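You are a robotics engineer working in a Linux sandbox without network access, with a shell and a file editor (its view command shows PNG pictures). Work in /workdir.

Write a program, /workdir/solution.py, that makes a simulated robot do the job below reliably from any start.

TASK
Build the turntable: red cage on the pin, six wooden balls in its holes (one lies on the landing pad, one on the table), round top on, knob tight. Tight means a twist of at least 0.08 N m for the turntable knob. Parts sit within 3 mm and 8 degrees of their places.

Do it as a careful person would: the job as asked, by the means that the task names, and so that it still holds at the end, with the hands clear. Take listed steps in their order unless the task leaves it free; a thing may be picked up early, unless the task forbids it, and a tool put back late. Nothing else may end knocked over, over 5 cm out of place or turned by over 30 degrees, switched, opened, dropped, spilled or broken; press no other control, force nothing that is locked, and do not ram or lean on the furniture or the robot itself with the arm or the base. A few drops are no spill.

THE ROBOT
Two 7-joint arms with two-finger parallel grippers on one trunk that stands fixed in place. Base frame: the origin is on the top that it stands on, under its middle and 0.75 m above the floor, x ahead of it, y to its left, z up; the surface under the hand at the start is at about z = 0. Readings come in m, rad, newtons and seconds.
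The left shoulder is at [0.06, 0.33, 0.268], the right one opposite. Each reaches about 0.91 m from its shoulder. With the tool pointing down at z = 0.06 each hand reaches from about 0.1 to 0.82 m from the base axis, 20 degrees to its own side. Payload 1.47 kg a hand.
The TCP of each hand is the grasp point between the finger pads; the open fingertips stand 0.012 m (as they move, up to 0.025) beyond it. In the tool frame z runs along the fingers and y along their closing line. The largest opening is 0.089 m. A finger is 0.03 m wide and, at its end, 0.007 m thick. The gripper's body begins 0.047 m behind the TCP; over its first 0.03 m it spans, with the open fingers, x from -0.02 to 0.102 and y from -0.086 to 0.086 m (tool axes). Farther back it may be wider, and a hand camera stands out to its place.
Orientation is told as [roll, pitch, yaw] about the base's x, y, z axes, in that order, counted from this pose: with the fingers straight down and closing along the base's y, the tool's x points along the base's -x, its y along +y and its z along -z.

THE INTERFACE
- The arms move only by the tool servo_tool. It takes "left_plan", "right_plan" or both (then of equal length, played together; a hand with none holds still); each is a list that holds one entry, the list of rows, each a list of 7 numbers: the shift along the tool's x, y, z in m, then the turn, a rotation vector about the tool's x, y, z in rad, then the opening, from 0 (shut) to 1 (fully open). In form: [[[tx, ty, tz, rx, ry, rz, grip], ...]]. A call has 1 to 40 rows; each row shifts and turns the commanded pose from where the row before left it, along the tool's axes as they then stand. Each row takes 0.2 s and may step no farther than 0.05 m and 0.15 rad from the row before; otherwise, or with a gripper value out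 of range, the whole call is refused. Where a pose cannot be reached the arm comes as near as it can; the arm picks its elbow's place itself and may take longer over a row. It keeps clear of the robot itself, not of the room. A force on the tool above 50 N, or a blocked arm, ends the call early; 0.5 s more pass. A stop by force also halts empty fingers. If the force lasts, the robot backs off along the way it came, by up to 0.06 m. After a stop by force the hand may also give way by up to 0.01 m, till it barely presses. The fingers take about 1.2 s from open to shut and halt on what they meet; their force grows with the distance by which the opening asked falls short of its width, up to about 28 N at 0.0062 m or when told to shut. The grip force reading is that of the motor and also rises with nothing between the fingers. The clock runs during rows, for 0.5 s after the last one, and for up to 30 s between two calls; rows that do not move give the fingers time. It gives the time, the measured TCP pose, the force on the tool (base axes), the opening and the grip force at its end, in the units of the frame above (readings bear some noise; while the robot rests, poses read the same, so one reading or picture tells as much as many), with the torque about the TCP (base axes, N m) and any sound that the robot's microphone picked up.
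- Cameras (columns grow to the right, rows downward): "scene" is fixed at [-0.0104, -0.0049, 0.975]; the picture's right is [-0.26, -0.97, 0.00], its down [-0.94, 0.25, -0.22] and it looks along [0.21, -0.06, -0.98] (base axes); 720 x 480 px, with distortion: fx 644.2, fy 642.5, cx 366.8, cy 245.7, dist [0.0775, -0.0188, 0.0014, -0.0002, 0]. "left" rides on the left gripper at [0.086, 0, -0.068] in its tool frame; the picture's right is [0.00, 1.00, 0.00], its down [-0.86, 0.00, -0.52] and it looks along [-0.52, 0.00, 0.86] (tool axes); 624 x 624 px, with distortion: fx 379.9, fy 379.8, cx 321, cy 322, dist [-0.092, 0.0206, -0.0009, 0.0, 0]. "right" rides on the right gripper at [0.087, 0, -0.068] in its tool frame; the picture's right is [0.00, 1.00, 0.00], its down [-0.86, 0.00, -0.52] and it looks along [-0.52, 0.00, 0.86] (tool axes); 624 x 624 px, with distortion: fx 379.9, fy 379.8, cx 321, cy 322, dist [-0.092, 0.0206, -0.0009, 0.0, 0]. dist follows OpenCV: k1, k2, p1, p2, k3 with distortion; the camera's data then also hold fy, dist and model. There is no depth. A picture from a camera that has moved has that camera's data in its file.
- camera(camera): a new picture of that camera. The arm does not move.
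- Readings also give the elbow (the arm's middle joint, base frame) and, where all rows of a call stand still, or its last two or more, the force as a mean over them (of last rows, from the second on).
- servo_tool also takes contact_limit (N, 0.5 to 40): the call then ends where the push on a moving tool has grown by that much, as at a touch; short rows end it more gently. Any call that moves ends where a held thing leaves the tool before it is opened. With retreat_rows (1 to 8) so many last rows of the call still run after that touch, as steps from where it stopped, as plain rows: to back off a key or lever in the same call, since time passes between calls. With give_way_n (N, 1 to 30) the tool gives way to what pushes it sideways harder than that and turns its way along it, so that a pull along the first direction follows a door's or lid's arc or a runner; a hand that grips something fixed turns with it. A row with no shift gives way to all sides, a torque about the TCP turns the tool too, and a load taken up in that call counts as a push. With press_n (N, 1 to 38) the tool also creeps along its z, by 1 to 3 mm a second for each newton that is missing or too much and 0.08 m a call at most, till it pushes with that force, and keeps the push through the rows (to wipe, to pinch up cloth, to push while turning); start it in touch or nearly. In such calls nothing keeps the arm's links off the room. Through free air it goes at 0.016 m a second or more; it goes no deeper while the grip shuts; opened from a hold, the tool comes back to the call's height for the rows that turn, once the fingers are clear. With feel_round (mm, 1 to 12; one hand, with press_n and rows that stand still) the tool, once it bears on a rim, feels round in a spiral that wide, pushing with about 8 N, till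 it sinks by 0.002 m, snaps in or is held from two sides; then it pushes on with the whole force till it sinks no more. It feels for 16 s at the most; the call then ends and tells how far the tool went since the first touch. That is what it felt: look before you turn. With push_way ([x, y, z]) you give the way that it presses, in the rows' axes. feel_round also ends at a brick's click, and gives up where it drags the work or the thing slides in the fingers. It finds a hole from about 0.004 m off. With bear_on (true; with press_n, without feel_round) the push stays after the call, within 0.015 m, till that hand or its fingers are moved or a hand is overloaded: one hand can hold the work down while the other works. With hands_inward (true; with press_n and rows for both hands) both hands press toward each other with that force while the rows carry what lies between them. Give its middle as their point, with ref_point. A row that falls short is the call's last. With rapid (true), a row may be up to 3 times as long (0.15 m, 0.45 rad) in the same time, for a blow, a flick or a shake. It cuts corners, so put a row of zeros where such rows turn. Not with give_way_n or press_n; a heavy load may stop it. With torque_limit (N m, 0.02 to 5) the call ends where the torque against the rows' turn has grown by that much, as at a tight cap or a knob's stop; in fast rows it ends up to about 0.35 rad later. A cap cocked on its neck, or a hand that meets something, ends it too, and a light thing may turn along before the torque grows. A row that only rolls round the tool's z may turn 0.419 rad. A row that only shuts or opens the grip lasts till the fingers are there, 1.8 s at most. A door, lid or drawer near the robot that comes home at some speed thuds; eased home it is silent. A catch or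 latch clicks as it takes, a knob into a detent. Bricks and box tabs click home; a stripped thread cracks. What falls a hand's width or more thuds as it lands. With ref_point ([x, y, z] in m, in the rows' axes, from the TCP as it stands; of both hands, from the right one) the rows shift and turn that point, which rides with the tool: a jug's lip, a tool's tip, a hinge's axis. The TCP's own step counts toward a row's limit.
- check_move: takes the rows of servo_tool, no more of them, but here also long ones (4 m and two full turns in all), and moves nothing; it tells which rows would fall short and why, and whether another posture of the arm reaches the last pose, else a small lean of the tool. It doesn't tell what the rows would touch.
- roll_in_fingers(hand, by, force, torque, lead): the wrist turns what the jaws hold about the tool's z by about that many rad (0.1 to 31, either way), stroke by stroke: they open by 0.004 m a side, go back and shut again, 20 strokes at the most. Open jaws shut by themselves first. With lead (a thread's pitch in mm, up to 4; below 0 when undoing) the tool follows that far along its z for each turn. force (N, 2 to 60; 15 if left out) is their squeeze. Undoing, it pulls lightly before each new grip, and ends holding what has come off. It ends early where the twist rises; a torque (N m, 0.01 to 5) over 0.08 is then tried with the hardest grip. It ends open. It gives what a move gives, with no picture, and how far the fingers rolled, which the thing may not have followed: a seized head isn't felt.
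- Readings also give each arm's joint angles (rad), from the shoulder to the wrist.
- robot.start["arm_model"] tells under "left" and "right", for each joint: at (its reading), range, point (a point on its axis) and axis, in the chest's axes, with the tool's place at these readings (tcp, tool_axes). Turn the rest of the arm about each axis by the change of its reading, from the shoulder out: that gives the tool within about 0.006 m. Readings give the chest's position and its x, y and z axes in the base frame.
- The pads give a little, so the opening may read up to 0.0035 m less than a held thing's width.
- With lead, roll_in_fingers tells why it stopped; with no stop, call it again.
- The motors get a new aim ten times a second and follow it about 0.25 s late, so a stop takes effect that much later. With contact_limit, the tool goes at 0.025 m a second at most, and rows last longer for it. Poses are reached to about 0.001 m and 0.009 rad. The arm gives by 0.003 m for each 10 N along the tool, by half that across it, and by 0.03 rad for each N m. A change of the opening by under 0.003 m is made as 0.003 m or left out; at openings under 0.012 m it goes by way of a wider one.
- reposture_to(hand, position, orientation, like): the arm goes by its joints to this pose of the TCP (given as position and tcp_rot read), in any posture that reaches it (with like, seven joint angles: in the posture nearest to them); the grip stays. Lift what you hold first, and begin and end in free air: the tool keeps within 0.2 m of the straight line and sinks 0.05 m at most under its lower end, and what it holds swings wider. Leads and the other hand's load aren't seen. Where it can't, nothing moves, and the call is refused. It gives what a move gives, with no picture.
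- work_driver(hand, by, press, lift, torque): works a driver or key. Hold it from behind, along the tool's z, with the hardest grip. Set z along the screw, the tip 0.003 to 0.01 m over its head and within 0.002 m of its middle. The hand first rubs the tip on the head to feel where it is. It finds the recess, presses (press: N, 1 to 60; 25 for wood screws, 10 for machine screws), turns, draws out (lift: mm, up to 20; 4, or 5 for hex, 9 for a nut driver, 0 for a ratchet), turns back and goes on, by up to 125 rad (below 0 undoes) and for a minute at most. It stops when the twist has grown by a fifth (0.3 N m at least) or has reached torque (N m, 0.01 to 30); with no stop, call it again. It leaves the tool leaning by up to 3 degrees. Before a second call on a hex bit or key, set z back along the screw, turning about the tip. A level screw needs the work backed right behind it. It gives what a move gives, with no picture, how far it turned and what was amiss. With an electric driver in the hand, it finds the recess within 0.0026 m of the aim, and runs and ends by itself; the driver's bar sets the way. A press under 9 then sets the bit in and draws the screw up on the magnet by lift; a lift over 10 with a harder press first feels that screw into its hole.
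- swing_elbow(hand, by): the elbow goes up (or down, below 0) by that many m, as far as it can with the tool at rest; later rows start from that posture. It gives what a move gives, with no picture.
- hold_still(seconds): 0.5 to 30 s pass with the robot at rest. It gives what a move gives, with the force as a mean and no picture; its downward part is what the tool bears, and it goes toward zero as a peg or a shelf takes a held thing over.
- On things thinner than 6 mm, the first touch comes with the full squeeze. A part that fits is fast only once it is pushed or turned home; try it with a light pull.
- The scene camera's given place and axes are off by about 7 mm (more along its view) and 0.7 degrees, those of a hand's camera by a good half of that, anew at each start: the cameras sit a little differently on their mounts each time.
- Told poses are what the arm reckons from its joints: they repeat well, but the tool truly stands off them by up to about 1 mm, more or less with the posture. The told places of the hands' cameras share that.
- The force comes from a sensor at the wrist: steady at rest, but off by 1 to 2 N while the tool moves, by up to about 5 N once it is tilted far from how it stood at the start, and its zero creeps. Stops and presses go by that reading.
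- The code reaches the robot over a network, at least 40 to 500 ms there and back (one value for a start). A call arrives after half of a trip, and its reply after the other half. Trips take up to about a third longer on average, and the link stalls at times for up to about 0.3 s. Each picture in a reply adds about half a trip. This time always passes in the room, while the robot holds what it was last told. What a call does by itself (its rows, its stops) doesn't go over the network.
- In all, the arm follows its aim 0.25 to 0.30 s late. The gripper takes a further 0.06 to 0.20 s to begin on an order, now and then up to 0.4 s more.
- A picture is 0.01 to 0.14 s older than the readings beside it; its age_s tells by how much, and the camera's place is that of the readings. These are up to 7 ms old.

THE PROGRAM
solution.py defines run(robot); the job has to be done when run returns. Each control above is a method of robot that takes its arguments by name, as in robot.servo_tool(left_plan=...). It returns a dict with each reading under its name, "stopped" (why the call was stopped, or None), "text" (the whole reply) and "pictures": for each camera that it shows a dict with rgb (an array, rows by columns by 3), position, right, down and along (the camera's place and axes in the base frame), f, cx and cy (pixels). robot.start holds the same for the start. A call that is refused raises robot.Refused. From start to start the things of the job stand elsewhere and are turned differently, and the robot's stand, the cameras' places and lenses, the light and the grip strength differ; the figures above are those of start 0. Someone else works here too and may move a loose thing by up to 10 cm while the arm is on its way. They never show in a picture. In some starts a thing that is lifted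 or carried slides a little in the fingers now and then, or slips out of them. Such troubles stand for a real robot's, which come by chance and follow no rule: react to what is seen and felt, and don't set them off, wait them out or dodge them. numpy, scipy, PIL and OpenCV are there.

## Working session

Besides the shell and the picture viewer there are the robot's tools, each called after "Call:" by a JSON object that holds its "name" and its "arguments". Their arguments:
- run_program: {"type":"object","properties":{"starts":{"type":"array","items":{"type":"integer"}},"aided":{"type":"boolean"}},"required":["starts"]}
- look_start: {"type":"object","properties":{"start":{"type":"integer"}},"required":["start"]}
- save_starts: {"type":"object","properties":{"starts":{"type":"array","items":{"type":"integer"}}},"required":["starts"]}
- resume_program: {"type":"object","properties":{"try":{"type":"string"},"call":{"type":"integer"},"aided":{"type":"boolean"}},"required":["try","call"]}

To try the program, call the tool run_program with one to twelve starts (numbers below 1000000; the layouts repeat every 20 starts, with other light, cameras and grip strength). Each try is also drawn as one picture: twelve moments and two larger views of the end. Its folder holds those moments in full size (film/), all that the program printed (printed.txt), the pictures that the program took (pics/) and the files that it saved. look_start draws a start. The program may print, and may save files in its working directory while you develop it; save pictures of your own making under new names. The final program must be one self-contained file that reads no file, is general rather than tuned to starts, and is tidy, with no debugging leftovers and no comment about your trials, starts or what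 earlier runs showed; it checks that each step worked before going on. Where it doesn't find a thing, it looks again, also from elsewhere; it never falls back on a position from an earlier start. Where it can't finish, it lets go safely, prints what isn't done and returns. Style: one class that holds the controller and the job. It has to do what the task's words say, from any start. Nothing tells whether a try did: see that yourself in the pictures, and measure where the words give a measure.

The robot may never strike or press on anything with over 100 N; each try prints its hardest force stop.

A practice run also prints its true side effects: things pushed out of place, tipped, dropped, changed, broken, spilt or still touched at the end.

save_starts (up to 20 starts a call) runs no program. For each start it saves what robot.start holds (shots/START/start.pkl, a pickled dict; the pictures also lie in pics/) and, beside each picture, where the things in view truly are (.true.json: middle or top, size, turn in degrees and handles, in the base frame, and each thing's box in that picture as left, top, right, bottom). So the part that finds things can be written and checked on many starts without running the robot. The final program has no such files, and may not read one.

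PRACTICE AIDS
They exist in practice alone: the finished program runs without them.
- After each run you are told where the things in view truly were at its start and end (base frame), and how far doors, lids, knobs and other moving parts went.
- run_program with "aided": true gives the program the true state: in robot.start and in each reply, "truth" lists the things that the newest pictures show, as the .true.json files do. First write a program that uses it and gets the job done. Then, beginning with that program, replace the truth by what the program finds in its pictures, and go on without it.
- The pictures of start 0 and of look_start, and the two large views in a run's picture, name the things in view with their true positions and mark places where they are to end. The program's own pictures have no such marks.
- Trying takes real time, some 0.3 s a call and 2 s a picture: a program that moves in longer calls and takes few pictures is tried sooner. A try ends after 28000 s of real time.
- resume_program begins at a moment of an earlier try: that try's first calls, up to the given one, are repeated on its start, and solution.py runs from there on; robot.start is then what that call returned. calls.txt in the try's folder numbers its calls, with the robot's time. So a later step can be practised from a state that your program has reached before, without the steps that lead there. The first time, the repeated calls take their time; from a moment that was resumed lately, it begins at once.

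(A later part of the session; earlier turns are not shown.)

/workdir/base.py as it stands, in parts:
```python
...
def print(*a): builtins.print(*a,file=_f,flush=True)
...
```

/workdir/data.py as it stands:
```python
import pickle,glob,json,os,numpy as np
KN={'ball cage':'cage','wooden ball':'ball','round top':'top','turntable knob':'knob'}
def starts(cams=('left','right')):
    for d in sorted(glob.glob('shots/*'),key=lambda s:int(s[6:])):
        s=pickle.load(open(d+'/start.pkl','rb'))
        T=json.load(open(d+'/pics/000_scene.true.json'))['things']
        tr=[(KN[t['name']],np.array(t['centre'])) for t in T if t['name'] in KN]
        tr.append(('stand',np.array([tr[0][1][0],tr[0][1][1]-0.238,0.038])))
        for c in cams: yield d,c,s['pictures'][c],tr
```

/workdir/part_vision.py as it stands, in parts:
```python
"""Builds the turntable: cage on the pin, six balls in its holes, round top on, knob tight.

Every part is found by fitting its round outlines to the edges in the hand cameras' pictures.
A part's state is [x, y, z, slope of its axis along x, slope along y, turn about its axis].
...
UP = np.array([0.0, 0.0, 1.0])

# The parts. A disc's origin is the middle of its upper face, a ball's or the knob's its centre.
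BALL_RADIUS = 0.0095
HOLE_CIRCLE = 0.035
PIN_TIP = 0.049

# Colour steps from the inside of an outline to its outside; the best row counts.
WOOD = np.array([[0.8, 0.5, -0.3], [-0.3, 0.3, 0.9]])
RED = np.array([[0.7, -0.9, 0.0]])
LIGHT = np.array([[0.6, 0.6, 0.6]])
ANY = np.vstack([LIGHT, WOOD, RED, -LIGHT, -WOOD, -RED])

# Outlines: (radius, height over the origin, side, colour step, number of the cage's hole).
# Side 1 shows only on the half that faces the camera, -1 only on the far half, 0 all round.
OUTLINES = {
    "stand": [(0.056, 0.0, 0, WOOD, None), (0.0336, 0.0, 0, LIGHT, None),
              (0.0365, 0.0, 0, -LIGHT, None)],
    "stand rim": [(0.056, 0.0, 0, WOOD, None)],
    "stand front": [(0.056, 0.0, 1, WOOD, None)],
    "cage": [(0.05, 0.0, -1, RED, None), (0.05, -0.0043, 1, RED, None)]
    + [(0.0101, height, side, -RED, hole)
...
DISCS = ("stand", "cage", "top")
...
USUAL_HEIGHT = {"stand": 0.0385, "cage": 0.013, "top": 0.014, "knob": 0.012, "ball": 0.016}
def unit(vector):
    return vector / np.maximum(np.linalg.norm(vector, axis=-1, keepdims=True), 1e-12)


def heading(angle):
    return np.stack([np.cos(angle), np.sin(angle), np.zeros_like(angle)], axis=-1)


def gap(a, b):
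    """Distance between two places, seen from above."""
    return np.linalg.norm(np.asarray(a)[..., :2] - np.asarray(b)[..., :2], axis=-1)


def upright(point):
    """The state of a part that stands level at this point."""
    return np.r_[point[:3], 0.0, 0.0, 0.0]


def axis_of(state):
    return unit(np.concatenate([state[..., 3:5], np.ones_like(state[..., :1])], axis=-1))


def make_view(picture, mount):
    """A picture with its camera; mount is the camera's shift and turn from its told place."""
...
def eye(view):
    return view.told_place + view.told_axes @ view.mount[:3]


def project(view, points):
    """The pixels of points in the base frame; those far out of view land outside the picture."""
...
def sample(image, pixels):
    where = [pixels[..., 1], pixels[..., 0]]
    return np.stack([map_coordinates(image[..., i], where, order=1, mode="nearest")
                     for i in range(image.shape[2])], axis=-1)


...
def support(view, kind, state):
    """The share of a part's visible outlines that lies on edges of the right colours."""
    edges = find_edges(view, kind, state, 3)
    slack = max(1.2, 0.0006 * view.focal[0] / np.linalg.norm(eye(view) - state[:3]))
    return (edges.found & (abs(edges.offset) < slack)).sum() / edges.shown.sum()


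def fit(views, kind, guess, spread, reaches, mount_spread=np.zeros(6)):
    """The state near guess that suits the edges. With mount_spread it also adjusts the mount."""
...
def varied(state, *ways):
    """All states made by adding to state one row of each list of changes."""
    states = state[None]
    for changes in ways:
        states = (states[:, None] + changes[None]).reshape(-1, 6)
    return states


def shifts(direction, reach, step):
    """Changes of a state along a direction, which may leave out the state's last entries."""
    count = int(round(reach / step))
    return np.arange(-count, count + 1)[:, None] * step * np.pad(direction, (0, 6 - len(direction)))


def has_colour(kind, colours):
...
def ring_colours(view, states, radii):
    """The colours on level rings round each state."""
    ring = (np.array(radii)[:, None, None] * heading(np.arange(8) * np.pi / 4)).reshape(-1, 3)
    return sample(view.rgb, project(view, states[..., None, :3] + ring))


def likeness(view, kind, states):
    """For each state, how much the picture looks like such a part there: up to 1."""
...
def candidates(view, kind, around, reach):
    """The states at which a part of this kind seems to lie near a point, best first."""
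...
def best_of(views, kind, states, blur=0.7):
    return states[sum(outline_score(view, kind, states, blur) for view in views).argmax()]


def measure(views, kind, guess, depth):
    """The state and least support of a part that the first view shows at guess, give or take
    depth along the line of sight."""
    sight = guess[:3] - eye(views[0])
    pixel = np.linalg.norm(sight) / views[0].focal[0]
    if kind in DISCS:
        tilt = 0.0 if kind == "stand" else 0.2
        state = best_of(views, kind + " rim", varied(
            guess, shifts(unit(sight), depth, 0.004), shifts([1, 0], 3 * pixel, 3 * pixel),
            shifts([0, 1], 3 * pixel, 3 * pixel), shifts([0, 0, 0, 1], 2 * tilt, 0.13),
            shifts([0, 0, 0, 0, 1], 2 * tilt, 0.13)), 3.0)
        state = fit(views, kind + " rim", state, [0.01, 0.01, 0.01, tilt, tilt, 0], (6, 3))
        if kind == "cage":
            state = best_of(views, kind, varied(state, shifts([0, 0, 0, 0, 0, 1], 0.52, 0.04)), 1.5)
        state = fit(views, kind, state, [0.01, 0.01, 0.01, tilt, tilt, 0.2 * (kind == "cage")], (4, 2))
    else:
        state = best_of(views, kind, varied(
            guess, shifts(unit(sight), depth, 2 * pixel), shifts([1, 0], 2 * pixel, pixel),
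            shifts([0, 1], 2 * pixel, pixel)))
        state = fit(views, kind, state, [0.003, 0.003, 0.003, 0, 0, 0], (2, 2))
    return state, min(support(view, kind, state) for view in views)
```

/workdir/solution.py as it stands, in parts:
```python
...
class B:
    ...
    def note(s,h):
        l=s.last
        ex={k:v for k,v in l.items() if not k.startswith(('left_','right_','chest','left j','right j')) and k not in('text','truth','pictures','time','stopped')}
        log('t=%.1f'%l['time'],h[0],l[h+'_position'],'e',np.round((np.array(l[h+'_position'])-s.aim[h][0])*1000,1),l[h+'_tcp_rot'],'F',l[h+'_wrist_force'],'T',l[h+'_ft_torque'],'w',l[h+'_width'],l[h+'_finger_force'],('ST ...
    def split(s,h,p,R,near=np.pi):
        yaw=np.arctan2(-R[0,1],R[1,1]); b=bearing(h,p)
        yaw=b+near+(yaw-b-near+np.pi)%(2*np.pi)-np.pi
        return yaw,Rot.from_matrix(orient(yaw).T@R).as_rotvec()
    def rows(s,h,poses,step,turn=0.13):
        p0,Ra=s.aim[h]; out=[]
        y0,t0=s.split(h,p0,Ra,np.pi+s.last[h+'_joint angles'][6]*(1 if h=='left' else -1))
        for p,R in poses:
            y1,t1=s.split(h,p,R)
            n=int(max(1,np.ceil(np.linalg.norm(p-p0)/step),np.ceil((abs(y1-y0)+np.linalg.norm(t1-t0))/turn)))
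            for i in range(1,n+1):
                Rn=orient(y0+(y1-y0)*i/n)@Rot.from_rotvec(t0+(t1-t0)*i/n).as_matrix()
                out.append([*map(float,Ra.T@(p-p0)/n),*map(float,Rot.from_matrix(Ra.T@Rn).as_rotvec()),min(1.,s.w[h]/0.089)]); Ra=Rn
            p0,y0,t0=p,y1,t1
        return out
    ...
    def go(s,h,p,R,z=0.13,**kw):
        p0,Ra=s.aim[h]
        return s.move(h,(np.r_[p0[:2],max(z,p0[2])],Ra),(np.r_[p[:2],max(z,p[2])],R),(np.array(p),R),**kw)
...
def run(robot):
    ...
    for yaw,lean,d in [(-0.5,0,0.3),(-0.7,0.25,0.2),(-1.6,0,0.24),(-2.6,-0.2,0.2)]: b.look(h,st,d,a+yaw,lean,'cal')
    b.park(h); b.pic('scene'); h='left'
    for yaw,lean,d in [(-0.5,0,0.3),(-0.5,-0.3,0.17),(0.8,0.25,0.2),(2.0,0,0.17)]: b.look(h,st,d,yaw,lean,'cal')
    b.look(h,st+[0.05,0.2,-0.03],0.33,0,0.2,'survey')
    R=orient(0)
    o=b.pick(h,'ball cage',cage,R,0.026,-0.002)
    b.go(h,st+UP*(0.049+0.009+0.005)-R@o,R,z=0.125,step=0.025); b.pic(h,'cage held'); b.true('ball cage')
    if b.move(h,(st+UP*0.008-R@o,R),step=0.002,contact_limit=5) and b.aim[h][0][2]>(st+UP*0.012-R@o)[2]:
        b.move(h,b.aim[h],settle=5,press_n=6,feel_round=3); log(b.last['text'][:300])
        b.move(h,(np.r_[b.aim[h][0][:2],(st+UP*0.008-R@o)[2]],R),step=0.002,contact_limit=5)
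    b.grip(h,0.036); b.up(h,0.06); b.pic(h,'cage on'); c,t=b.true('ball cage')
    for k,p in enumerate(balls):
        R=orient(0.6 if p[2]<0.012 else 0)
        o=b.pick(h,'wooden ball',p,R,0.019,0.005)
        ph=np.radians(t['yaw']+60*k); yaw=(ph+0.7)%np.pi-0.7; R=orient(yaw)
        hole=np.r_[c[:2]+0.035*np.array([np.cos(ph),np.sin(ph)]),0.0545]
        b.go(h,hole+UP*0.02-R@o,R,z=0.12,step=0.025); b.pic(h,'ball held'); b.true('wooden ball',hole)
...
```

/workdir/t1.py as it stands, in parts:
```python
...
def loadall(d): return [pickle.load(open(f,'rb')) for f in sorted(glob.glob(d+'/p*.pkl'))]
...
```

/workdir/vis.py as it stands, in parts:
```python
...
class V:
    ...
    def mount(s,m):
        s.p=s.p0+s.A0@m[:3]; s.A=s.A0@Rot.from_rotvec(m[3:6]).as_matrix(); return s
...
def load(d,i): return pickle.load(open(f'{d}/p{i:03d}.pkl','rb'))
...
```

View /workdir/my/m.png

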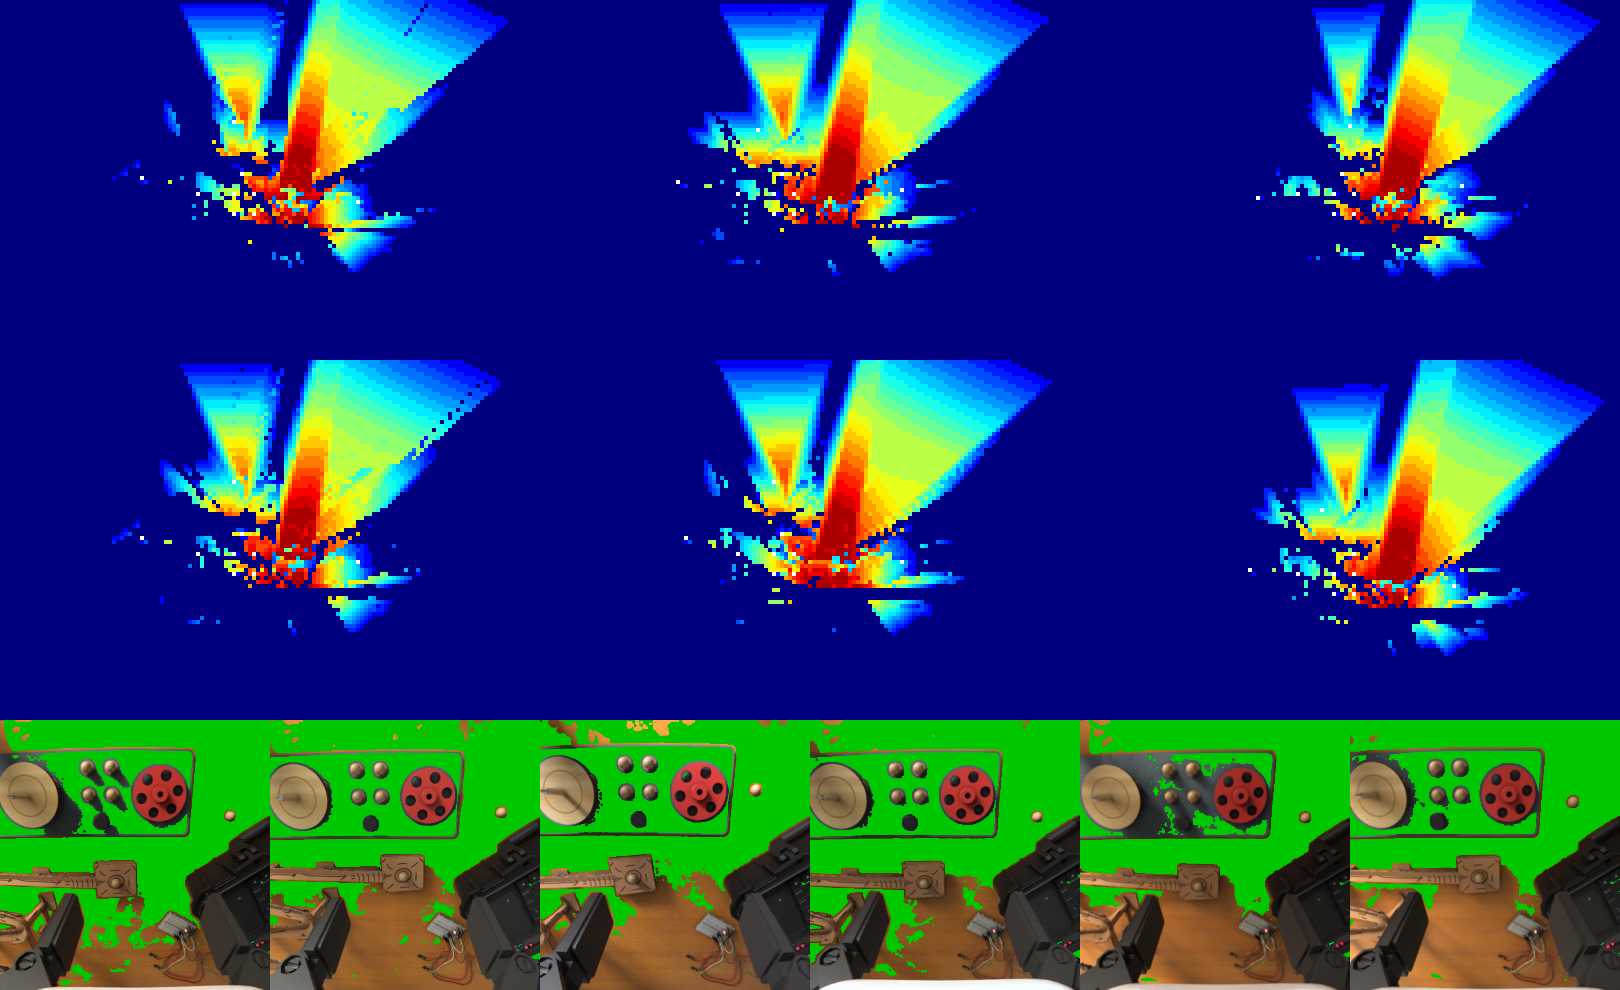

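View /workdir/runs/005_start3/film.png

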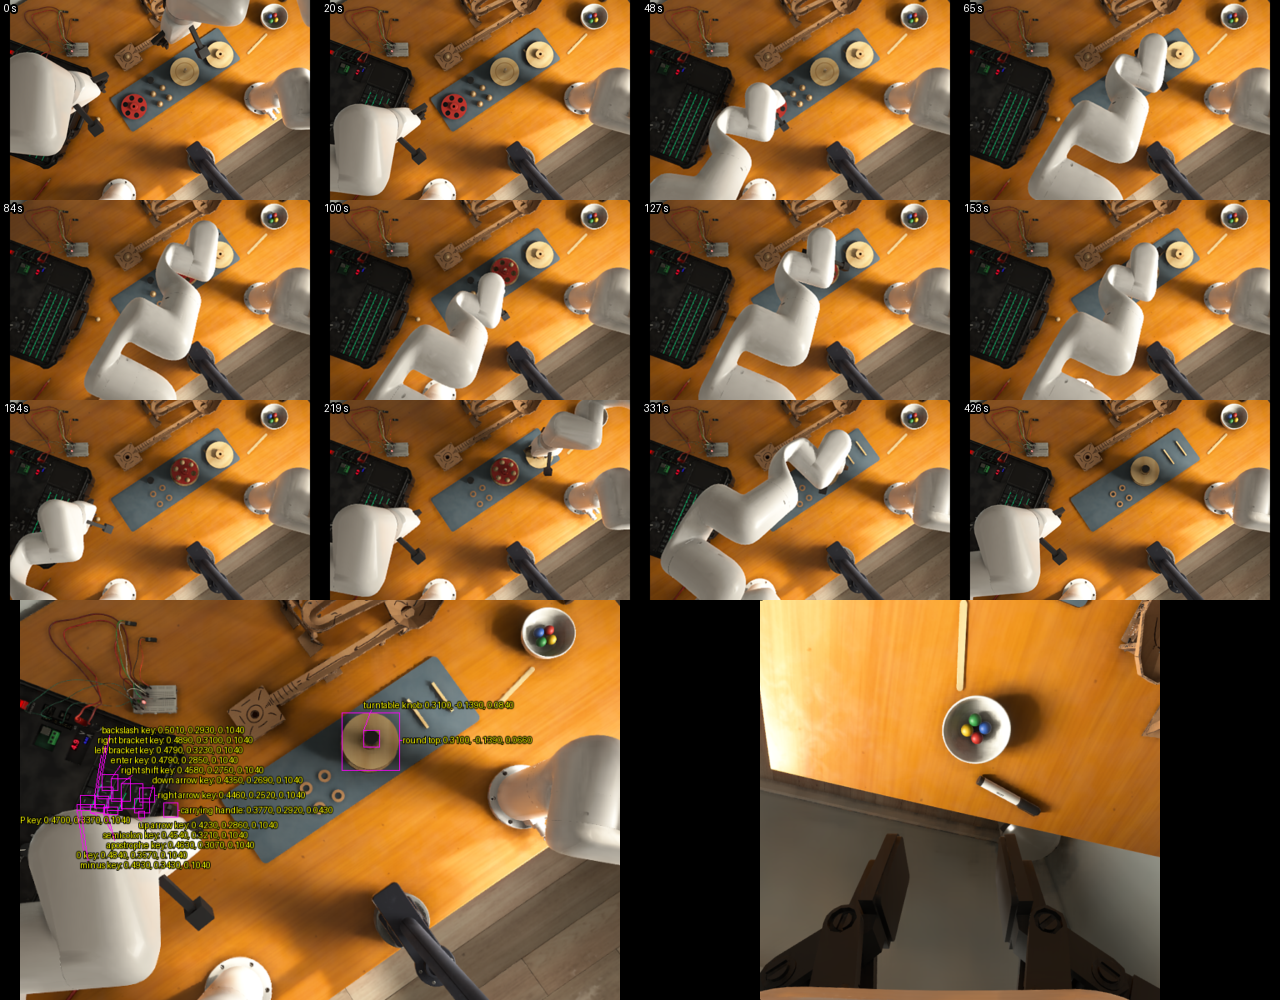

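```bash
cd /workdir && cp part_vision.py my/part_vision_v1.py && python3 - <<'EOF'
s=open('part_vision.py').read()
s=s.replace('''    "stand front": [(0.056, 0.0, 1, WOOD, None)],\n''','')
s=s[:s.index('def measure(')]+'''def measure(views, kind, guess, leeway, most_tilt=0.4):
    """The state of a part near guess; leeway lists (direction, how far off it may be that way)."""
    pixel = np.linalg.norm(guess[:3] - eye(views[0])) / views[0].focal[0]
    step = pixel * (4.0 if kind in DISCS else 1.2)
    ways = [shifts(direction, reach, step) for direction, reach in leeway]
    if kind not in DISCS:
        state = best_of(views, kind, varied(guess, *ways))
        return fit(views, kind, state, [0.003, 0.003, 0.003, 0, 0, 0], (2, 2))
    tilt = 0.0 if kind == "stand" else most_tilt
    ways += [shifts([0, 0, 0, 1], tilt, 0.1), shifts([0, 0, 0, 0, 1], tilt, 0.1)]
    state = best_of(views, kind + " rim", varied(guess, *ways), 3.0)
    state = fit(views, kind + " rim", state, [0.01, 0.01, 0.01, tilt, tilt, 0], (6, 3))
    if kind == "cage":
        state = best_of(views, kind, varied(state, shifts([0, 0, 0, 0, 0, 1], 0.52, 0.03)), 1.5)
    return fit(views, kind, state, [0.01, 0.01, 0.01, tilt, tilt, 0.2 * (kind == "cage")], (4, 2))
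'''
open('part_vision.py','w').write(s)
EOF
cat > t9.py <<'EOF'
from t1 import *
from data import KN
D=['runs/005_start3']+sorted(glob.glob('runs/007*')); rng=np.random.default_rng(0)
for d in D:
    P=loadall(d); M,S=pickle.load(open(d+'/cal.pk','rb')); o=[]; t0=time.time()
    for p in P:
        if not p['tag'].endswith(' held'): continue
        k=p['tag'][:-5]; h=p['cam']; R=Rotation.from_euler('xyz',p[h+'_tcp_rot']).as_matrix()@np.diag([-1,1,-1])
        c=min([np.array(t['centre']) for t in p['truth'] if KN.get(t['name'])==k],key=lambda c:gap(c,p[h+'_position']))-UP*0.003*(k=='top')
        v=make_view(p['pic'],M[h]); g=upright(c+R@(rng.uniform(-1,1,3)*[0.005,0.0005,0.004]))
        if k in DISCS: g[3:5]=rng.uniform(-.1,.1,2)
        s=measure([v],k,g,list(zip(R.T,(0.008,0.001,0.006))),0.2)
        o.append('%s%s%s %.2f'%(k[0],np.round(R.T@(s[:3]-c)*1000,1),np.round(np.degrees(s[3:5]),1) if k in DISCS else '',support(v,k,s)))
    print(' '.join(o),'%.1f'%(time.time()-t0))
EOF
python3 t9.py
```

```text
c[ 1.   0.3 -1.1][-0.4  0.6] 0.67 b[-1.   1.3 -0.2] 0.94 b[ 0.6 -0.2 -0.5] 0.94 b[ 0.3  1.6 -0.9] 0.85 b[-4.1 -1.1  6.7] 0.40 b[ 0.4  0.2 -0.6] 0.94 b[ 0.5  1.3 -0.9] 0.92 t[-0.8  0.2  0.4][-0.5 -0.3] 0.81 k[-1.1 -0.7 -0.5] 0.75 1.8
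c[-0.5  0.5 -1.3][-0.5 -0.3] 0.70 b[-0.1 -0.2 -0.5] 0.94 b[-0.9  0.3 -1.3] 0.96 b[-1.1 -0.6 -1.1] 0.90 b[ 0.2 -0.7 -1. ] 0.88 b[-0.   0.2 -0.3] 0.94 b[-0.4 -0.1 -1. ] 0.98 t[ 0.   0.  -0.9][-0.1  0.4] 0.88 k[ 0.1 -0.1 -0.4] 0.88 1.6
c[-0.4 -0.5  0.3][-0.4  0. ] 0.67 b[-0.3 -0.9  0.8] 0.92 b[-1.4 -0.1  1. ] 0.96 b[-0.  -0.8 -0.3] 0.71 b[ 0.2 -0.9  0.4] 0.96 b[-1.7 -0.7  0.5] 0.94 b[-5.8 -1.   5.7] 0.88 t[ 1.4 -0.5  0. ][ 0.2 -0.4] 0.81 k[-0.7  0.3  0.8] 0.65 1.9
c[-0.1  0.4 -0.6][-0.2  0.1] 0.67 b[-1.1 -0.5  0.4] 0.92 b[-0.6  0.6  0.7] 1.00 b[-2.8  0.8  1.5] 0.75 b[-1.9 -0.5  0.1] 0.98 b[-0.8  0.2 -0.4] 0.94 b[-0.4  0.3 -1. ] 0.88 t[ 0.1 -1.5  0.4][ 0.1 -0.1] 0.93 k[ 0.1  0.3 -0.4] 0.71 1.5
c[-0.3  0.  -0.2][-0.5 -0.2] 0.60 b[-0.3 -0.5  0.6] 0.94 b[-2.2  0.3  0.9] 0.96 b[-1.5 -0.   0.1] 0.75 b[-1.2  0.1  0.7] 0.92 b[-2.8  0.2  2.5] 0.98 b[-0.6 -0.3 -0.4] 0.88 t[-0.6  0.9 -1. ][-0.1 -0. ] 0.92 k[-0.2  0.5 -0.3] 0.73 1.5
c[-0.3 -0.1 -0.5][-0.5 -0.2] 0.63 b[-0.  -0.1 -0.5] 0.96 b[-2.2 -0.2  1. ] 0.96 b[-0.4 -0.7  0.3] 0.83 b[-0.   0.1  0.1] 0.96 b[-3.3 -0.2  2.3] 0.90 b[-0.8 -1.2 -0.4] 0.92 t[-0.   0.4  0.5][ 0.1 -0.3] 0.86 k[-1.7  0.9 -0. ] 0.94 1.7
```

```bash
cd /workdir && cat > part_control.py <<'EOF'


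def shows_floor(colours):
    """Whether colours are those of the bare table or of the mat."""
    red, green, blue = np.moveaxis(colours + 1.0, -1, 0)
    return ((blue < 0.5 * green) & (green > 0.42 * red)) | (green + blue > 2.1 * red + 5)


def empty_holes(views, cage):
    """The angles of the holes whose red far wall shows, as no ball hides it."""
    angles = cage[5] + np.arange(6) * np.pi / 3
    holes = cage[:3] + HOLE_CIRCLE * heading(angles)
    empty = np.zeros(6, bool)
    for view in views:
        away = np.arctan2(*(holes - eye(view)).T[1::-1])[:, None] + np.linspace(-0.4, 0.4, 5)
        walls = sample(view.rgb, project(view, holes[:, None] + 0.0097 * heading(away)))
        empty |= has_colour("cage", walls).mean(-1) > 0.5
    return angles[empty]


def wrapped(angle):
    return (angle + np.pi) % (2 * np.pi) - np.pi


def turned(rotation_vector):
    return Rotation.from_rotvec(rotation_vector).as_matrix()


def orient(yaw, lean=0.0, axis=UP):
    """Tool axes for fingers that point down an axis; a lean above 0 raises the camera."""
    closing = unit(np.cross(axis, heading(yaw)))
    return np.column_stack([np.cross(axis, closing), closing, -axis]) @ turned([0, lean, 0])


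def bearing(hand, point):
    return np.arctan2(*(point - SHOULDERS[hand])[1::-1])


def yaw_of(hand, pose, swivel=np.pi):
    """The tool's yaw, counted so that it lies within half a turn of this swivel from the arm."""
    middle = bearing(hand, pose[0]) + swivel
    return middle + wrapped(np.arctan2(-pose[1][0, 1], pose[1][1, 1]) - middle)


def within_reach(hand, pose):
    """Whether the wrist can take this pose, with the gripper clear of the robot's posts."""
    position, axes = pose
    flange = position - 0.247 * axes[:, 2] - SHOULDERS[hand]
    outward = unit(flange * [1, 1, 0])
    wrist = flange - 0.076 * unit(outward - axes[:, 2] * (outward @ axes[:, 2]))
    return (abs(yaw_of(hand, pose) - bearing(hand, position) - np.pi) < np.pi - 0.3
            and 0.15 < np.linalg.norm(wrist) < 0.63 and wrist @ outward > 0.06
            and gap((position + BODY @ axes.T)[:, None], POSTS).min() > 0.065)


def hold_point(kind, lean):
    """Where a part's origin belongs in the tool frame, given how deep the fingers may reach."""
    part = PARTS[kind]
    fingertips = np.sqrt(0.055 ** 2 - (part.width / 2 - 0.009) ** 2) - 0.03
    aside = -0.02 * lean
    return np.array([aside, 0.0, fingertips - part.depth + (0.015 + aside) * np.tan(lean)])


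def clutter(views, pose, state, opening):
    """How much the fingers and the gripper would overhang other things, above all dark ones."""
    fingers = [(x, side * (opening / 2 + y), 0.02)
               for x in (-0.016, 0, 0.016) for y in (0.003, 0.01) for side in (-1, 1)]
    points = pose[0] + np.vstack([fingers, BODY]) @ pose[1].T
    points[:, 2] = state[2]
    colours = np.array([sample(view.rgb, project(view, points)) for view in views])
    taken = ~shows_floor(colours).any(0)
    dark = taken & (colours.max((0, 2)) < 70)
    return 3 * taken[:12].mean() + 0.5 * taken[12:].mean() + 4 * dark[12:].mean()


class TurntableBuilder:
    """Moves the two arms and builds the turntable with them."""

    def __init__(self, robot):
        self.robot = robot
        self.reply = robot.start
        self.aim = {hand: self.pose(hand) for hand in SHOULDERS}
        self.opening = dict.fromkeys(SHOULDERS, WIDEST)
        self.mount = {hand: np.zeros(6) for hand in SHOULDERS}
        self.parked = set()
        self.stand = {}
        self.leads = {kind: [] for kind in PARTS}
        self.held = None

    # Moving

    def reading(self, hand, name):
        return np.array(self.reply[f"{hand}_{name}"], float)

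    def pose(self, hand):
        turn = Rotation.from_euler("xyz", self.reading(hand, "tcp_rot")).as_matrix()
        return self.reading(hand, "position"), turn @ orient(0.0)

    def rows(self, hand, poses, step, turn):
        """Rows through these poses that turn the wrist the way round that its joint allows."""
        position, axes = self.aim[hand]
        yaw = yaw_of(hand, self.aim[hand], np.pi + SIDES[hand] * self.reading(hand, "joint angles")[6])
        tilt = Rotation.from_matrix(orient(yaw).T @ axes).as_rotvec()
        rows = []
        for goal in poses:
            goal_yaw = yaw_of(hand, goal)
            goal_tilt = Rotation.from_matrix(orient(goal_yaw).T @ goal[1]).as_rotvec()
            count = 1 + int(max(np.linalg.norm(goal[0] - position) / step,
                                (abs(goal_yaw - yaw) + np.linalg.norm(goal_tilt - tilt)) / turn))
            for share in np.arange(1, count + 1) / count:
                after = orient(yaw + share * (goal_yaw - yaw)) @ turned(tilt + share * (goal_tilt - tilt))
                rows.append(np.r_[axes.T @ (goal[0] - position) / count,
                                  Rotation.from_matrix(axes.T @ after).as_rotvec(),
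                                  self.opening[hand] / WIDEST].tolist())
                axes = after
            position, yaw, tilt = goal[0], goal_yaw, goal_tilt
        return rows

    def move(self, hand, *poses, step=0.035, turn=0.13, rest=1, **limits):
        """Goes through the poses and tells whether a touch, a twist or a block ended that early."""
        rows = self.rows(hand, poses, step, turn)
        rows += [[0.0] * 6 + rows[-1][6:]] * rest
        for first in range(0, len(rows), 40):
            self.reply = self.robot.servo_tool(**{f"{hand}_plan": [rows[first:first + 40]]}, **limits)
            if self.reply["stopped"]:
                break
        stopped = bool(self.reply["stopped"])
        (position, axes), (true_position, true_axes) = poses[-1], self.pose(hand)
        lag = true_position - position
        if gap(true_position, position) > 0.003 or "feel_round" in limits:
            position = true_position
        elif stopped or "press_n" in limits or abs(lag[2]) > 0.003:
            position = position + UP * lag
        self.aim[hand] = position, true_axes if abs(true_axes - axes).max() > 0.02 else axes
        return stopped

    def shift(self, hand, offset, **manner):
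        position, axes = self.aim[hand]
        return self.move(hand, (position + offset, axes), **manner)

    def grip(self, hand, opening):
        self.opening[hand] = opening
        self.reply = self.robot.servo_tool(**{f"{hand}_plan": [[[0.0] * 6 + [opening / WIDEST]]]})

    def route(self, hand, pose):
        """The way to a pose: up, across above the work, and down."""
        ends = [(np.r_[position[:2], max(position[2], TRAVEL_HEIGHT)], axes)
                for position, axes in (self.aim[hand], pose)]
        return *ends, pose

    def park(self, hand):
        if hand not in self.parked:
            self.parked.add(hand)
            position, axes = self.aim[hand]
            self.move(hand, (np.r_[position[:2], max(position[2], 0.27)], axes),
                      (PARKS[hand], orient(bearing(hand, PARKS[hand]) + 0.5 * SIDES[hand])))

    def choose(self, hand, options):
        """The best of the options (cost, pose, ...) that the arm can reach, or None."""
        self.park(OTHER[hand])
        yaw = yaw_of(hand, self.aim[hand])
        options = [option for option in options if within_reach(hand, option[1])]
        options.sort(key=lambda option: option[0] + 0.1 * abs(yaw_of(hand, option[1]) - yaw))
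        for option in options[:3] + options[3:40:4]:
            rows = self.rows(hand, self.route(hand, option[1]), 0.15, 0.5)
            if "would fall short" not in self.robot.check_move(**{f"{hand}_plan": [rows]})["text"]:
                return option
        return None

    # Looking

    def snap(self, hand):
        return make_view(self.robot.camera(camera=hand)["pictures"][hand], self.mount[hand])

    def look(self, hand, target, distance, lean, yaw, aside=0.0):
        """A view of the target from about this distance, lean and yaw, or None if out of reach."""
        options = []
        for swing in YAWS:
            axes = orient(yaw + swing, lean)
            for farther in (1.0, 1.25, 1.5):
                sight = np.array([-0.3, aside, 0.954]) * distance * farther
                options.append((abs(swing) + 2 * farther, (target - axes @ (CAMERA + sight), axes)))
        choice = self.choose(hand, options)
        if choice is None:
            return None
        self.opening[hand] = WIDEST
        self.travel(hand, choice[1])
        return self.snap(hand)

    def travel(self, hand, pose, **manner):
        self.parked.discard(hand)
        return self.move(hand, *self.route(hand, pose), **manner)

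    def spot(self, hand, kind, target, distance, reach, lean=0.22):
        """Looks twice at the target; gives the parts of this kind within reach of it, the
        clearest first."""
        target = target[:3]
        views = [self.look(hand, target, distance, lean, 0.0, aside) for aside in (-0.17, 0.17)]
        if None in views:
            return []
        sightings = []
        for first, second in (views, views[::-1]):
            for guess in candidates(first, kind, target, reach):
                if any(gap(guess, seen.state) < 0.01 for seen in sightings):
                    continue
                state = measure([first, second], kind, guess, [
                    (unit(guess[:3] - eye(first)), 0.03), ([1, 0], 0.008 * distance),
                    ([0, 1], 0.008 * distance)])
                clarity = clarity_of(views, kind, state)
                if clarity > 0.2 and all(gap(state, seen.state) > 0.01 for seen in sightings):
                    sightings.append(SimpleNamespace(state=state, clarity=clarity, views=views))
        return sorted(sightings, key=lambda seen: -seen.clarity)

    def calibrate(self, hand, guess):
        """Learns from four views of the bare stand how this hand's camera sits, and where the
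        stand is for this hand. Tells whether that worked."""
        views = [self.look(hand, guess, distance, lean, bearing(hand, guess) + SIDES[hand] * swivel)
                 for distance, lean, swivel in CALIBRATION_VIEWS]
        if None in views:
            return False
        spread = np.repeat([0.004, 0.007], 3)
        state = fit(views, "stand rim", upright(guess), [0.01, 0.01, 0, 0, 0, 0], (24, 12, 5), spread)
        state = fit(views, "stand", state, [0.01, 0.01, 0.001, 0, 0, 0], (3, 2), spread)
        if min(support(view, "stand", state) for view in views) < 0.6:
            self.mount[hand][:] = 0
            return False
        self.stand[hand] = state[:3]
        return True

    def find_stand(self):
        """Finds the stand with its pin, and calibrates both hand cameras on it."""
        for offset in LOOKOUTS:
            target = np.r_[0.2, -0.4, USUAL_HEIGHT["stand"]] + offset
            for seen in self.spot("right" if target[1] < 0 else "left", "stand", target, FAR, 0.3):
                guess = np.r_[seen.state[:2], target[2]]
                if self.calibrate("right", guess) and self.calibrate("left", self.stand["right"]):
                    return
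        raise RuntimeError("the stand was not found")

    def seated(self, kind):
        """The sighting of this part if it sits level at its height on the pin, else None.
        Follows the stand if that has been shifted."""
        seat = self.stand["left"] + UP * PARTS[kind].seat
        for seen in self.spot("left", kind, seat, 0.2, 0.12, lean=-0.3):
            state = seen.state
            if seen.clarity < CLEAR or abs(state[2] - seat[2]) > 0.0025 or np.hypot(*state[3:5]) > 0.07:
                continue
            stand = state[:3] - UP * PARTS[kind].seat
            if shows_floor(ring_colours(seen.views[0], stand, [0.053])).mean() < 0.3:
                beyond_play = max(gap(state, seat) - 0.0005, 0) * unit((state[:3] - seat) * [1, 1, 0])
                self.stand = {hand: place + beyond_play for hand, place in self.stand.items()}
                return seen
        return None

    def is_loose(self, kind, state):
        """Whether a part lies about, and not in its place on the stand."""
        stand = self.stand["left"]
        in_place = gap(state, stand) < 0.04 and state[2] < stand[2] + PARTS[kind].seat + 0.004
        return state[2] > 0.002 and not (kind == "ball" and in_place)

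    def sightings(self, kind):
        """Close sightings of loose parts of a kind: first where some were seen, then all round."""
        leads = self.leads[kind]
        usual = PARTS[kind].hand
        lookouts = [self.stand[usual] * [1, 1, 0] + UP * USUAL_HEIGHT[kind]
                    + offset * [1, SIDES[usual], 1] + nudge for nudge in ([0, 0, 0], [-0.05, -0.08, 0])
                    for offset in LOOKOUTS]
        while leads or lookouts:
            target = leads[0] if leads else lookouts[0]
            hand = usual if gap(target, SHOULDERS[usual]) < 0.66 else OTHER[usual]
            if not leads:
                found = self.spot(hand, kind, lookouts.pop(0), FAR, 0.3)
                leads += [seen.state for seen in found if self.is_loose(kind, seen.state)]
                continue
            found = [seen for seen in self.spot(hand, kind, leads.pop(0), NEAR, 0.12)
                     if seen.clarity > CLEAR and self.is_loose(kind, seen.state)]
            if found:
                seen = min(found, key=lambda seen: gap(seen.state, target))
                leads[:] = [lead for lead in leads if gap(lead, seen.state) > 0.015]
                if gap(seen.state, target) < 0.03:
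                    yield hand, seen
                else:
                    leads.insert(0, seen.state)

    # Handling

    def holds(self, hand, kind):
        return -0.0045 < self.reading(hand, "width") - PARTS[kind].width < 0.002

    def plan_grasp(self, hand, kind, seen, failed_yaws):
        """The best way (cost, pose, lean) to grasp a sighted part, or None."""
        stand, options = self.stand[hand], []
        for lean in [0.0] if kind == "knob" else np.arange(0, 0.5, 0.07):
            hold = hold_point(kind, lean)
            if kind != "ball" and not self.pin_poses(hand, kind, hold, lean):
                continue
            for yaw in YAWS:
                axes = orient(yaw, lean, axis_of(seen.state))
                pose = seen.state[:3] - axes @ hold, axes
                body = pose[0] + BODY @ axes.T
                on_pin = np.any((gap(body, stand) < 0.025) & (body[:, 2] < stand[2] + PIN_TIP + 0.005))
                cost = (2 * lean + 0.3 * abs(yaw) + 3 * on_pin
                        + sum(np.cos(yaw - failed) ** 2 for failed in failed_yaws)
                        + clutter(seen.views, pose, seen.state, PARTS[kind].width + SLACK))
                options.append((cost, pose, lean))
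        return self.choose(hand, options)

    def grasp(self, hand, kind, seen, pose, lean):
        """Checks from close by that the part is still there, and takes it. Tells whether it did."""
        position, axes = pose
        rise = 0.04 * axis_of(seen.state)
        opening = self.opening[hand] = PARTS[kind].width + SLACK
        self.travel(hand, (position + 2 * rise, axes))
        if not self.shift(hand, -rise, step=0.005, contact_limit=4):
            view = self.snap(hand)
            state = fit([view, *seen.views], kind, seen.state, [0.003] * 3 + [0] * 3, (3, 2))
            if support(view, kind, state) > 0.25:
                hold = hold_point(kind, lean)
                goal = state[:3] - axes @ hold
                if self.move(hand, (goal, axes), step=0.004, contact_limit=4):
                    self.shift(hand, 0.0015 * UP)
                if self.aim[hand][0][2] < goal[2] + 0.004:
                    self.grip(hand, 0.0)
                    if self.holds(hand, kind):
                        self.held = SimpleNamespace(hand=hand, kind=kind, lean=lean, point=hold)
                        return True
                    self.grip(hand, opening)
        self.shift(hand, 2 * rise)
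        return False

    def fetch(self, kind):
        """Finds a loose part of this kind and grasps it."""
        failed_yaws = []
        for hand, seen in self.sightings(kind):
            plan = self.plan_grasp(hand, kind, seen, failed_yaws)
            if plan is None:
                hand = OTHER[hand]
                plan = self.plan_grasp(hand, kind, seen, failed_yaws)
            if plan is not None:
                if self.grasp(hand, kind, seen, *plan[1:]):
                    return
                failed_yaws.append(yaw_of(hand, plan[1]))
                if len(failed_yaws) < TRIES:
                    self.leads[kind].insert(0, seen.state)
        raise RuntimeError(f"no loose {kind} could be found and grasped")

    def pin_poses(self, hand, kind, point, lean):
        """The options (cost, pose) for holding a part over the pin and lowering it to its seat."""
        stand, part, options = self.stand[hand], PARTS[kind], []
        for yaw in YAWS:
            axes = orient(yaw, lean)
            if within_reach(hand, (stand + UP * part.seat - axes @ point, axes)):
                hover = stand + UP * (PIN_TIP + part.foot + 0.012)
                options.append((0.3 * abs(yaw), (hover - axes @ point, axes)))
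        return options

    def carry(self, options):
        """Takes the held part to the best of the options and sees how it sits in the fingers.
        Gives that option, or None if the part was lost on the way."""
        held = self.held
        choice = self.choose(held.hand, options)
        if choice is None:
            raise RuntimeError(f"the {held.kind} can't be brought to the stand")
        self.travel(held.hand, choice[1], step=0.025)
        if self.reply["stopped"]:
            self.grip(held.hand, 0.0)
        if not self.holds(held.hand, held.kind):
            self.held = None
            return None
        position, axes = self.pose(held.hand)
        view = self.snap(held.hand)
        guess = upright(position + axes @ held.point)
        sight = unit(guess[:3] - eye(view))
        state = measure([view], held.kind, guess, [
            (np.cross(sight, axes[:, 1]), 0.01), (axes[:, 1], 0.001),
            (sight, 0.001 if held.kind == "ball" else 0.007)], most_tilt=0.3)
        if support(view, held.kind, state) < 0.45:
            state = guess
        held.point, held.axis = axes.T @ (state[:3] - position), axes.T @ axis_of(state)
        return choice

    def holding_at(self, place):
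        """The pose near the present one that holds the part level at this place."""
        axes = self.aim[self.held.hand][1]
        axes = turned(np.cross(axes @ self.held.axis, UP)) @ axes
        return place - axes @ self.held.point, axes

    def release(self):
        hand = self.held.hand
        self.grip(hand, PARTS[self.held.kind].width + 0.006)
        self.held = None
        self.shift(hand, 0.06 * UP)

    def lower_on_pin(self, height):
        """Brings the held part down the pin to about this height over the stand, feeling for the
        hole where it catches. Tells whether it got there."""
        held = self.held
        hand, stand = held.hand, self.stand[held.hand]
        for _ in range(3):
            if not self.carry(self.pin_poses(hand, held.kind, held.point, held.lean)):
                return False
            self.move(hand, self.holding_at(stand + UP * (PIN_TIP + PARTS[held.kind].foot + 0.006)))
            low = self.holding_at(stand + UP * height)[0][2]
            for _ in range(3):
                self.shift(hand, UP * (low - 0.002 - self.aim[hand][0][2]), step=0.002, contact_limit=4)
                if self.pose(hand)[0][2] < low + 0.003:
                    return True
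                self.move(hand, self.aim[hand], rest=4, press_n=5, feel_round=4,
                          push_way=(-self.aim[hand][1][2]).tolist())
        raise RuntimeError(f"the {held.kind} does not go on the pin")

    # The job

    def mount_disc(self, kind):
        for _ in range(TRIES):
            self.fetch(kind)
            if self.lower_on_pin(PARTS[kind].seat):
                self.release()
            if self.seated(kind):
                return
        raise RuntimeError(f"the {kind} does not sit on the pin")

    def drop_in(self, holes):
        """Sets the held ball into one of these holes, with the fingers along the ring of holes."""
        hand = self.held.hand
        options = []
        for angle in holes:
            hole = self.stand[hand] + HOLE_CIRCLE * heading(angle) + UP * (PARTS["ball"].seat + 0.0065)
            for swing in (0.0, -0.25, 0.25):
                for yaw in (angle + swing, angle + swing + np.pi):
                    axes = orient(yaw, self.held.lean)
                    options.append((0.3 * abs(wrapped(yaw)) + abs(swing),
                                    (hole + 0.02 * UP - axes @ self.held.point, axes), hole))
        choice = self.carry(options)
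        if choice:
            position, axes = self.holding_at(choice[2])
            position[2] = max(position[2], choice[1][0][2] - 0.02)
            self.move(hand, (position + 0.01 * UP, axes), (position, axes), step=0.004, contact_limit=4)
            self.release()

    def load_balls(self):
        for _ in range(6 + 2 * TRIES):
            cage = self.seated("cage") or self.seated("cage")
            if not cage:
                raise RuntimeError("the cage is no longer seen on the pin")
            holes = empty_holes(cage.views, cage.state)
            if len(holes) == 0:
                return
            self.fetch("ball")
            self.drop_in(holes)
        raise RuntimeError("the balls do not stay in the cage")

    def run_down(self, hand):
        """Starts the held knob on its thread and rolls it on until the twist rises."""
        pin = self.stand[hand]
        start, end = (orient(bearing(hand, pin) + swivel) for swivel in (4.0, 0.6))
        centre = np.r_[pin[:2], self.aim[hand][0][2] + self.held.point[2] - hold_point("knob", 0)[2]]
        self.grip(hand, 0.04)
        self.move(hand, (centre, start), turn=0.13)
        self.grip(hand, 0.0)
        self.move(hand, (centre, end), press_n=4)
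        centre[2] = self.aim[hand][0][2]
        for _ in range(10):
            self.reply = self.robot.roll_in_fingers(hand=hand, by=6.0, lead=1.0, torque=0.15)
            self.aim[hand], self.opening[hand] = self.pose(hand), float(self.reading(hand, "width"))
            tight = self.reply["stopped"]
            centre[2] -= 0.001 * self.reply["fingers rolled"] / (2 * np.pi)
            self.move(hand, (centre.copy(), orient(yaw_of(hand, self.aim[hand]))))
            if tight:
                return

    def twist_borne(self, hand):
        """Grips the knob anew, turns it on gently and gives the twist that it then bears."""
        position = self.aim[hand][0]
        yaw = bearing(hand, position) + 1.2
        self.move(hand, (position, orient(yaw)))
        unloaded = self.reading(hand, "ft_torque")[2]
        self.grip(hand, 0.0)
        for turn in np.arange(1, 16) * 0.025:
            self.move(hand, (position, orient(yaw - turn)))
            twist = self.reading(hand, "ft_torque")[2] - unloaded
            if twist > FIRM_TWIST:
                break
        return twist

    def fasten_knob(self):
        for _ in range(TRIES):
            self.fetch("knob")
            if self.lower_on_pin(PIN_TIP + 0.003):
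                hand = self.held.hand
                self.run_down(hand)
                twist = self.twist_borne(hand)
                self.release()
                if twist > FIRM_TWIST and self.seated("knob"):
                    return
        raise RuntimeError("the knob does not get tight")

    def put_down(self):
        """Lowers whatever is held until it rests on something, and lets go."""
        if self.held:
            self.shift(self.held.hand, -UP * self.aim[self.held.hand][0][2], step=0.004, contact_limit=3)
            self.release()

    def build(self):
        steps = [("finding the stand", self.find_stand),
                 ("cage on the pin", lambda: self.mount_disc("cage")),
                 ("six balls in the cage", self.load_balls),
                 ("top on", lambda: self.mount_disc("top")),
                 ("knob tight", self.fasten_knob)]
        try:
            while steps:
                steps[0][1]()
                steps.pop(0)
            print("The turntable is built.")
        except (RuntimeError, self.robot.Refused) as trouble:
            print(f"Not done: {', '.join(name for name, _ in steps)} ({trouble}).")
            self.put_down()
        for hand in SHOULDERS:
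            self.park(hand)


def run(robot):
    TurntableBuilder(robot).build()
EOF
python3 - <<'EOF'
s=open('/workdir/part_vision.py').read()
s=s.replace('''# The parts. A disc''','''# The robot. BODY outlines the underside of a gripper and its camera in the tool frame.
SHOULDERS = {"left": np.array([0.06, 0.33, 0.268]), "right": np.array([0.06, -0.33, 0.268])}
PARKS = {"left": np.array([0.3, 0.24, 0.3]), "right": np.array([0.27, -0.55, 0.33])}
SIDES = {"left": 1, "right": -1}
OTHER = {"left": "right", "right": "left"}
POSTS = np.array([[0.06, 0.33], [0.0, 0.0], [0.06, -0.33]])
CAMERA = np.array([0.086, 0.0, -0.068])
BODY = np.array([(x, y, -0.047) for x in (-0.025, 0.025) for y in (-0.07, -0.035, 0, 0.035, 0.07)]
                + [(x, y, -0.047) for x in (0.05, 0.078, 0.104) for y in (-0.02, 0.02)])
WIDEST = 0.089

# How it works: distances of the camera, places round the stand to search, and grasping.
FAR, NEAR = 0.38, 0.25
LOOKOUTS = np.array([(x, y, 0.0) for y in (0.2, -0.12, 0.45, -0.42) for x in (0.07, -0.14, 0.28)])
CALIBRATION_VIEWS = ((0.3, 0.0, 0.7), (0.2, -0.25, 0.7), (0.22, 0.25, 1.8), (0.21, 0.0, 2.9))
CLEAR = 0.35
YAWS = np.radians(np.arange(-180, 180, 10))
TRAVEL_HEIGHT = 0.125
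SLACK = 0.014
TRIES = 5
FIRM_TWIST = 0.2

# The parts. A disc''')
s=s.replace('''PIN_TIP = 0.049
''','''PIN_TIP = 0.049

# Per part: its width in the grip, how far below its origin the fingertips go and its foot lies,
# the origin's height over the stand when it is in place, and the hand that usually fetches it.
PARTS = {
    "cage": SimpleNamespace(width=0.028, depth=-0.002, foot=0.009, seat=0.009, hand="left"),
    "ball": SimpleNamespace(width=0.019, depth=0.005, foot=0.0095, seat=0.0095, hand="left"),
    "top": SimpleNamespace(width=0.036, depth=-0.002, foot=0.006, seat=0.025, hand="right"),
    "knob": SimpleNamespace(width=0.028, depth=0.004, foot=0.008, seat=0.0455, hand="left"),
}
''')
s+='''

def clarity_of(views, kind, state):
    """How clearly all the views show such a part at this state: up to 1."""
    likenesses = [likeness(view, kind, state[None])[0] for view in views]
    return min(np.mean(likenesses), np.mean([support(view, kind, state) for view in views]))
'''
open('/workdir/part_vision.py','w').write(s)
EOF
cat part_vision.py part_control.py > main.py
cat > dev.py <<'EOF'


# ---------------- development wrapper ----------------
import pickle, builtins, time as _time, traceback, inspect as _inspect
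_f = open("log.txt", "w")
def log(*a): builtins.print(*a, file=_f, flush=True)
np.set_printoptions(suppress=True, precision=4, linewidth=200)
_KN={'ball cage':'cage','wooden ball':'ball','round top':'top','turntable knob':'knob'}
def _chain(): return '<'.join(f.function for f in _inspect.stack(0)[2:12] if f.function not in('call','wrap','<lambda>','<listcomp>','build','run','move','shift') and f.filename==_inspect.stack(0)[0].filename)
class Spy:
    def __init__(s, robot): s.r=robot; s.start=robot.start; s.Refused=robot.Refused; s.n=0; s.calls=0; s.truth=None; s.b=None; s.last=robot.start; s.known={}
    def __getattr__(s, name):
        def call(**kw):
            r=getattr(s.r,name)(**kw); s.calls+=1
            if name=='camera':
                c=kw['camera']; d={k:v for k,v in s.last.items() if k not in('pictures','arm_model')}
                pic=dict(r['pictures'][c]); pic['rgb']=cv2.imencode('.png',np.asarray(pic['rgb'],np.uint8))[1]
                d.update(pic=pic,cam=c,tag=_chain(),truth=r.get('truth'),mount=s.b.mount.get(c,np.zeros(6)).copy(),stand=dict(s.b.stand)); s.truth=r.get('truth')
                pickle.dump(d,open('p%03d.pkl'%s.n,'wb')); log('#%d'%s.calls,'pic',s.n,c,d['tag']); s.n+=1
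                for t in s.truth or []:
                    if t['name'] in _KN:
                        k=s.known.setdefault(t['name'],[]); c=np.array(t['centre'])
                        if all(np.linalg.norm(c-q)>0.0025 for q in k): k.append(c); log('      TRUTH',t['name'],t['centre'],t['yaw'],t['tilt'])
            elif name=='check_move':
                if 'would fall short' in r['text']: log('#%d'%s.calls,'CHECKFAIL',_chain(),r['text'][:300].replace('\n',' | '))
            else:
                s.last=r; h=kw.get('hand') or ('left' if 'left_plan' in kw else 'right')
                ex={k:v for k,v in r.items() if not k.startswith(('left_','right_','chest','left j','right j','stopped')) and k not in('text','truth','pictures','time')}
                log('#%d'%s.calls,'t=%.1f'%r['time'],h[0],r[h+'_position'],r[h+'_tcp_rot'],'F',r[h+'_wrist_force'],'Tz',r[h+'_ft_torque'][2],'w',r[h+'_width'],r[h+'_finger_force'],'j7',r[h+'_joint angles'][6],_chain().split('<')[:3],{k:v for k,v in kw.items() if 'plan' not in k and k!='push_way'} or '',('STOP '+r['stopped'][:130]) if r['stopped'] else '',ex or '')
            return r
        return call
def _err(spy,kind,state):
    c=[t for t in spy.truth or [] if _KN.get(t['name'])==kind]
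    if not c: return ''
    t=min(c,key=lambda t:np.linalg.norm(t['centre']-state[:3]))
    return 'err %s tilt %s'%(np.round((state[:3]+0.003*(kind=='top')*axis_of(state)-t['centre'])*1000,1),t['tilt'])
def run(robot):
    global measure
    spy=Spy(robot); b=spy.b=TurntableBuilder(spy)
    def hook(name,after):
        f=getattr(b,name)
        def wrap(*a,**k):
            r=f(*a,**k); after(r,*a); return r
        setattr(b,name,wrap)
    def spotted(r,hand,kind,target,distance,*a):
        log('   SPOT',kind,target[:3],distance,'pics',spy.n-2,spy.n-1)
        for s in r: log('     SEEN',kind,distance,s.state,'%.2f'%s.clarity,_err(spy,kind,s.state))
    hook('spot',spotted)
    hook('calibrate',lambda r,h,*a: log('   CAL',r,h,b.mount[h],b.stand.get(h)))
    hook('seated',lambda r,k: log('   SEATED',k,bool(r),b.stand['left'],empty_holes(r.views,r.state) if r and k=='cage' else ''))
    hook('plan_grasp',lambda r,h,k,*a: log('   PLAN',h,k,r and ('cost %.2f'%r[0],'yaw %.2f'%yaw_of(h,r[1]),r[2:])))
    hook('grasp',lambda r,h,k,*a: log('   GRASP',k,r))
    def carried(r,*a):
        if not r: return log('   LOST')
        p,R=b.pose(b.held.hand); log('   HELD',b.held.kind,'slid',np.round((b.held.point-hold_point(b.held.kind,b.held.lean))*1000,1),np.round(np.degrees((R@b.held.axis)[:2]),1),_err(spy,b.held.kind,upright(p+R@b.held.point)))
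    hook('carry',carried)
    t=_time.process_time()
    try: b.build()
    except Exception: log(traceback.format_exc()); print(traceback.format_exc()[-600:])
    log('END cpu',_time.process_time()-t,'pics',spy.n,'calls',spy.calls)
EOF
cat > mk.sh <<'EOF'
cat main.py dev.py > solution.py && python3 -c "import ast;ast.parse(open('solution.py').read())"
EOF
sh mk.sh; python3 -m pyflakes main.py 2>&1 | head; df -h . | tail -1
```

```text
python3.13: No module named pyflakes
/dev/vda        252G  2.3G   79G   3% /
```

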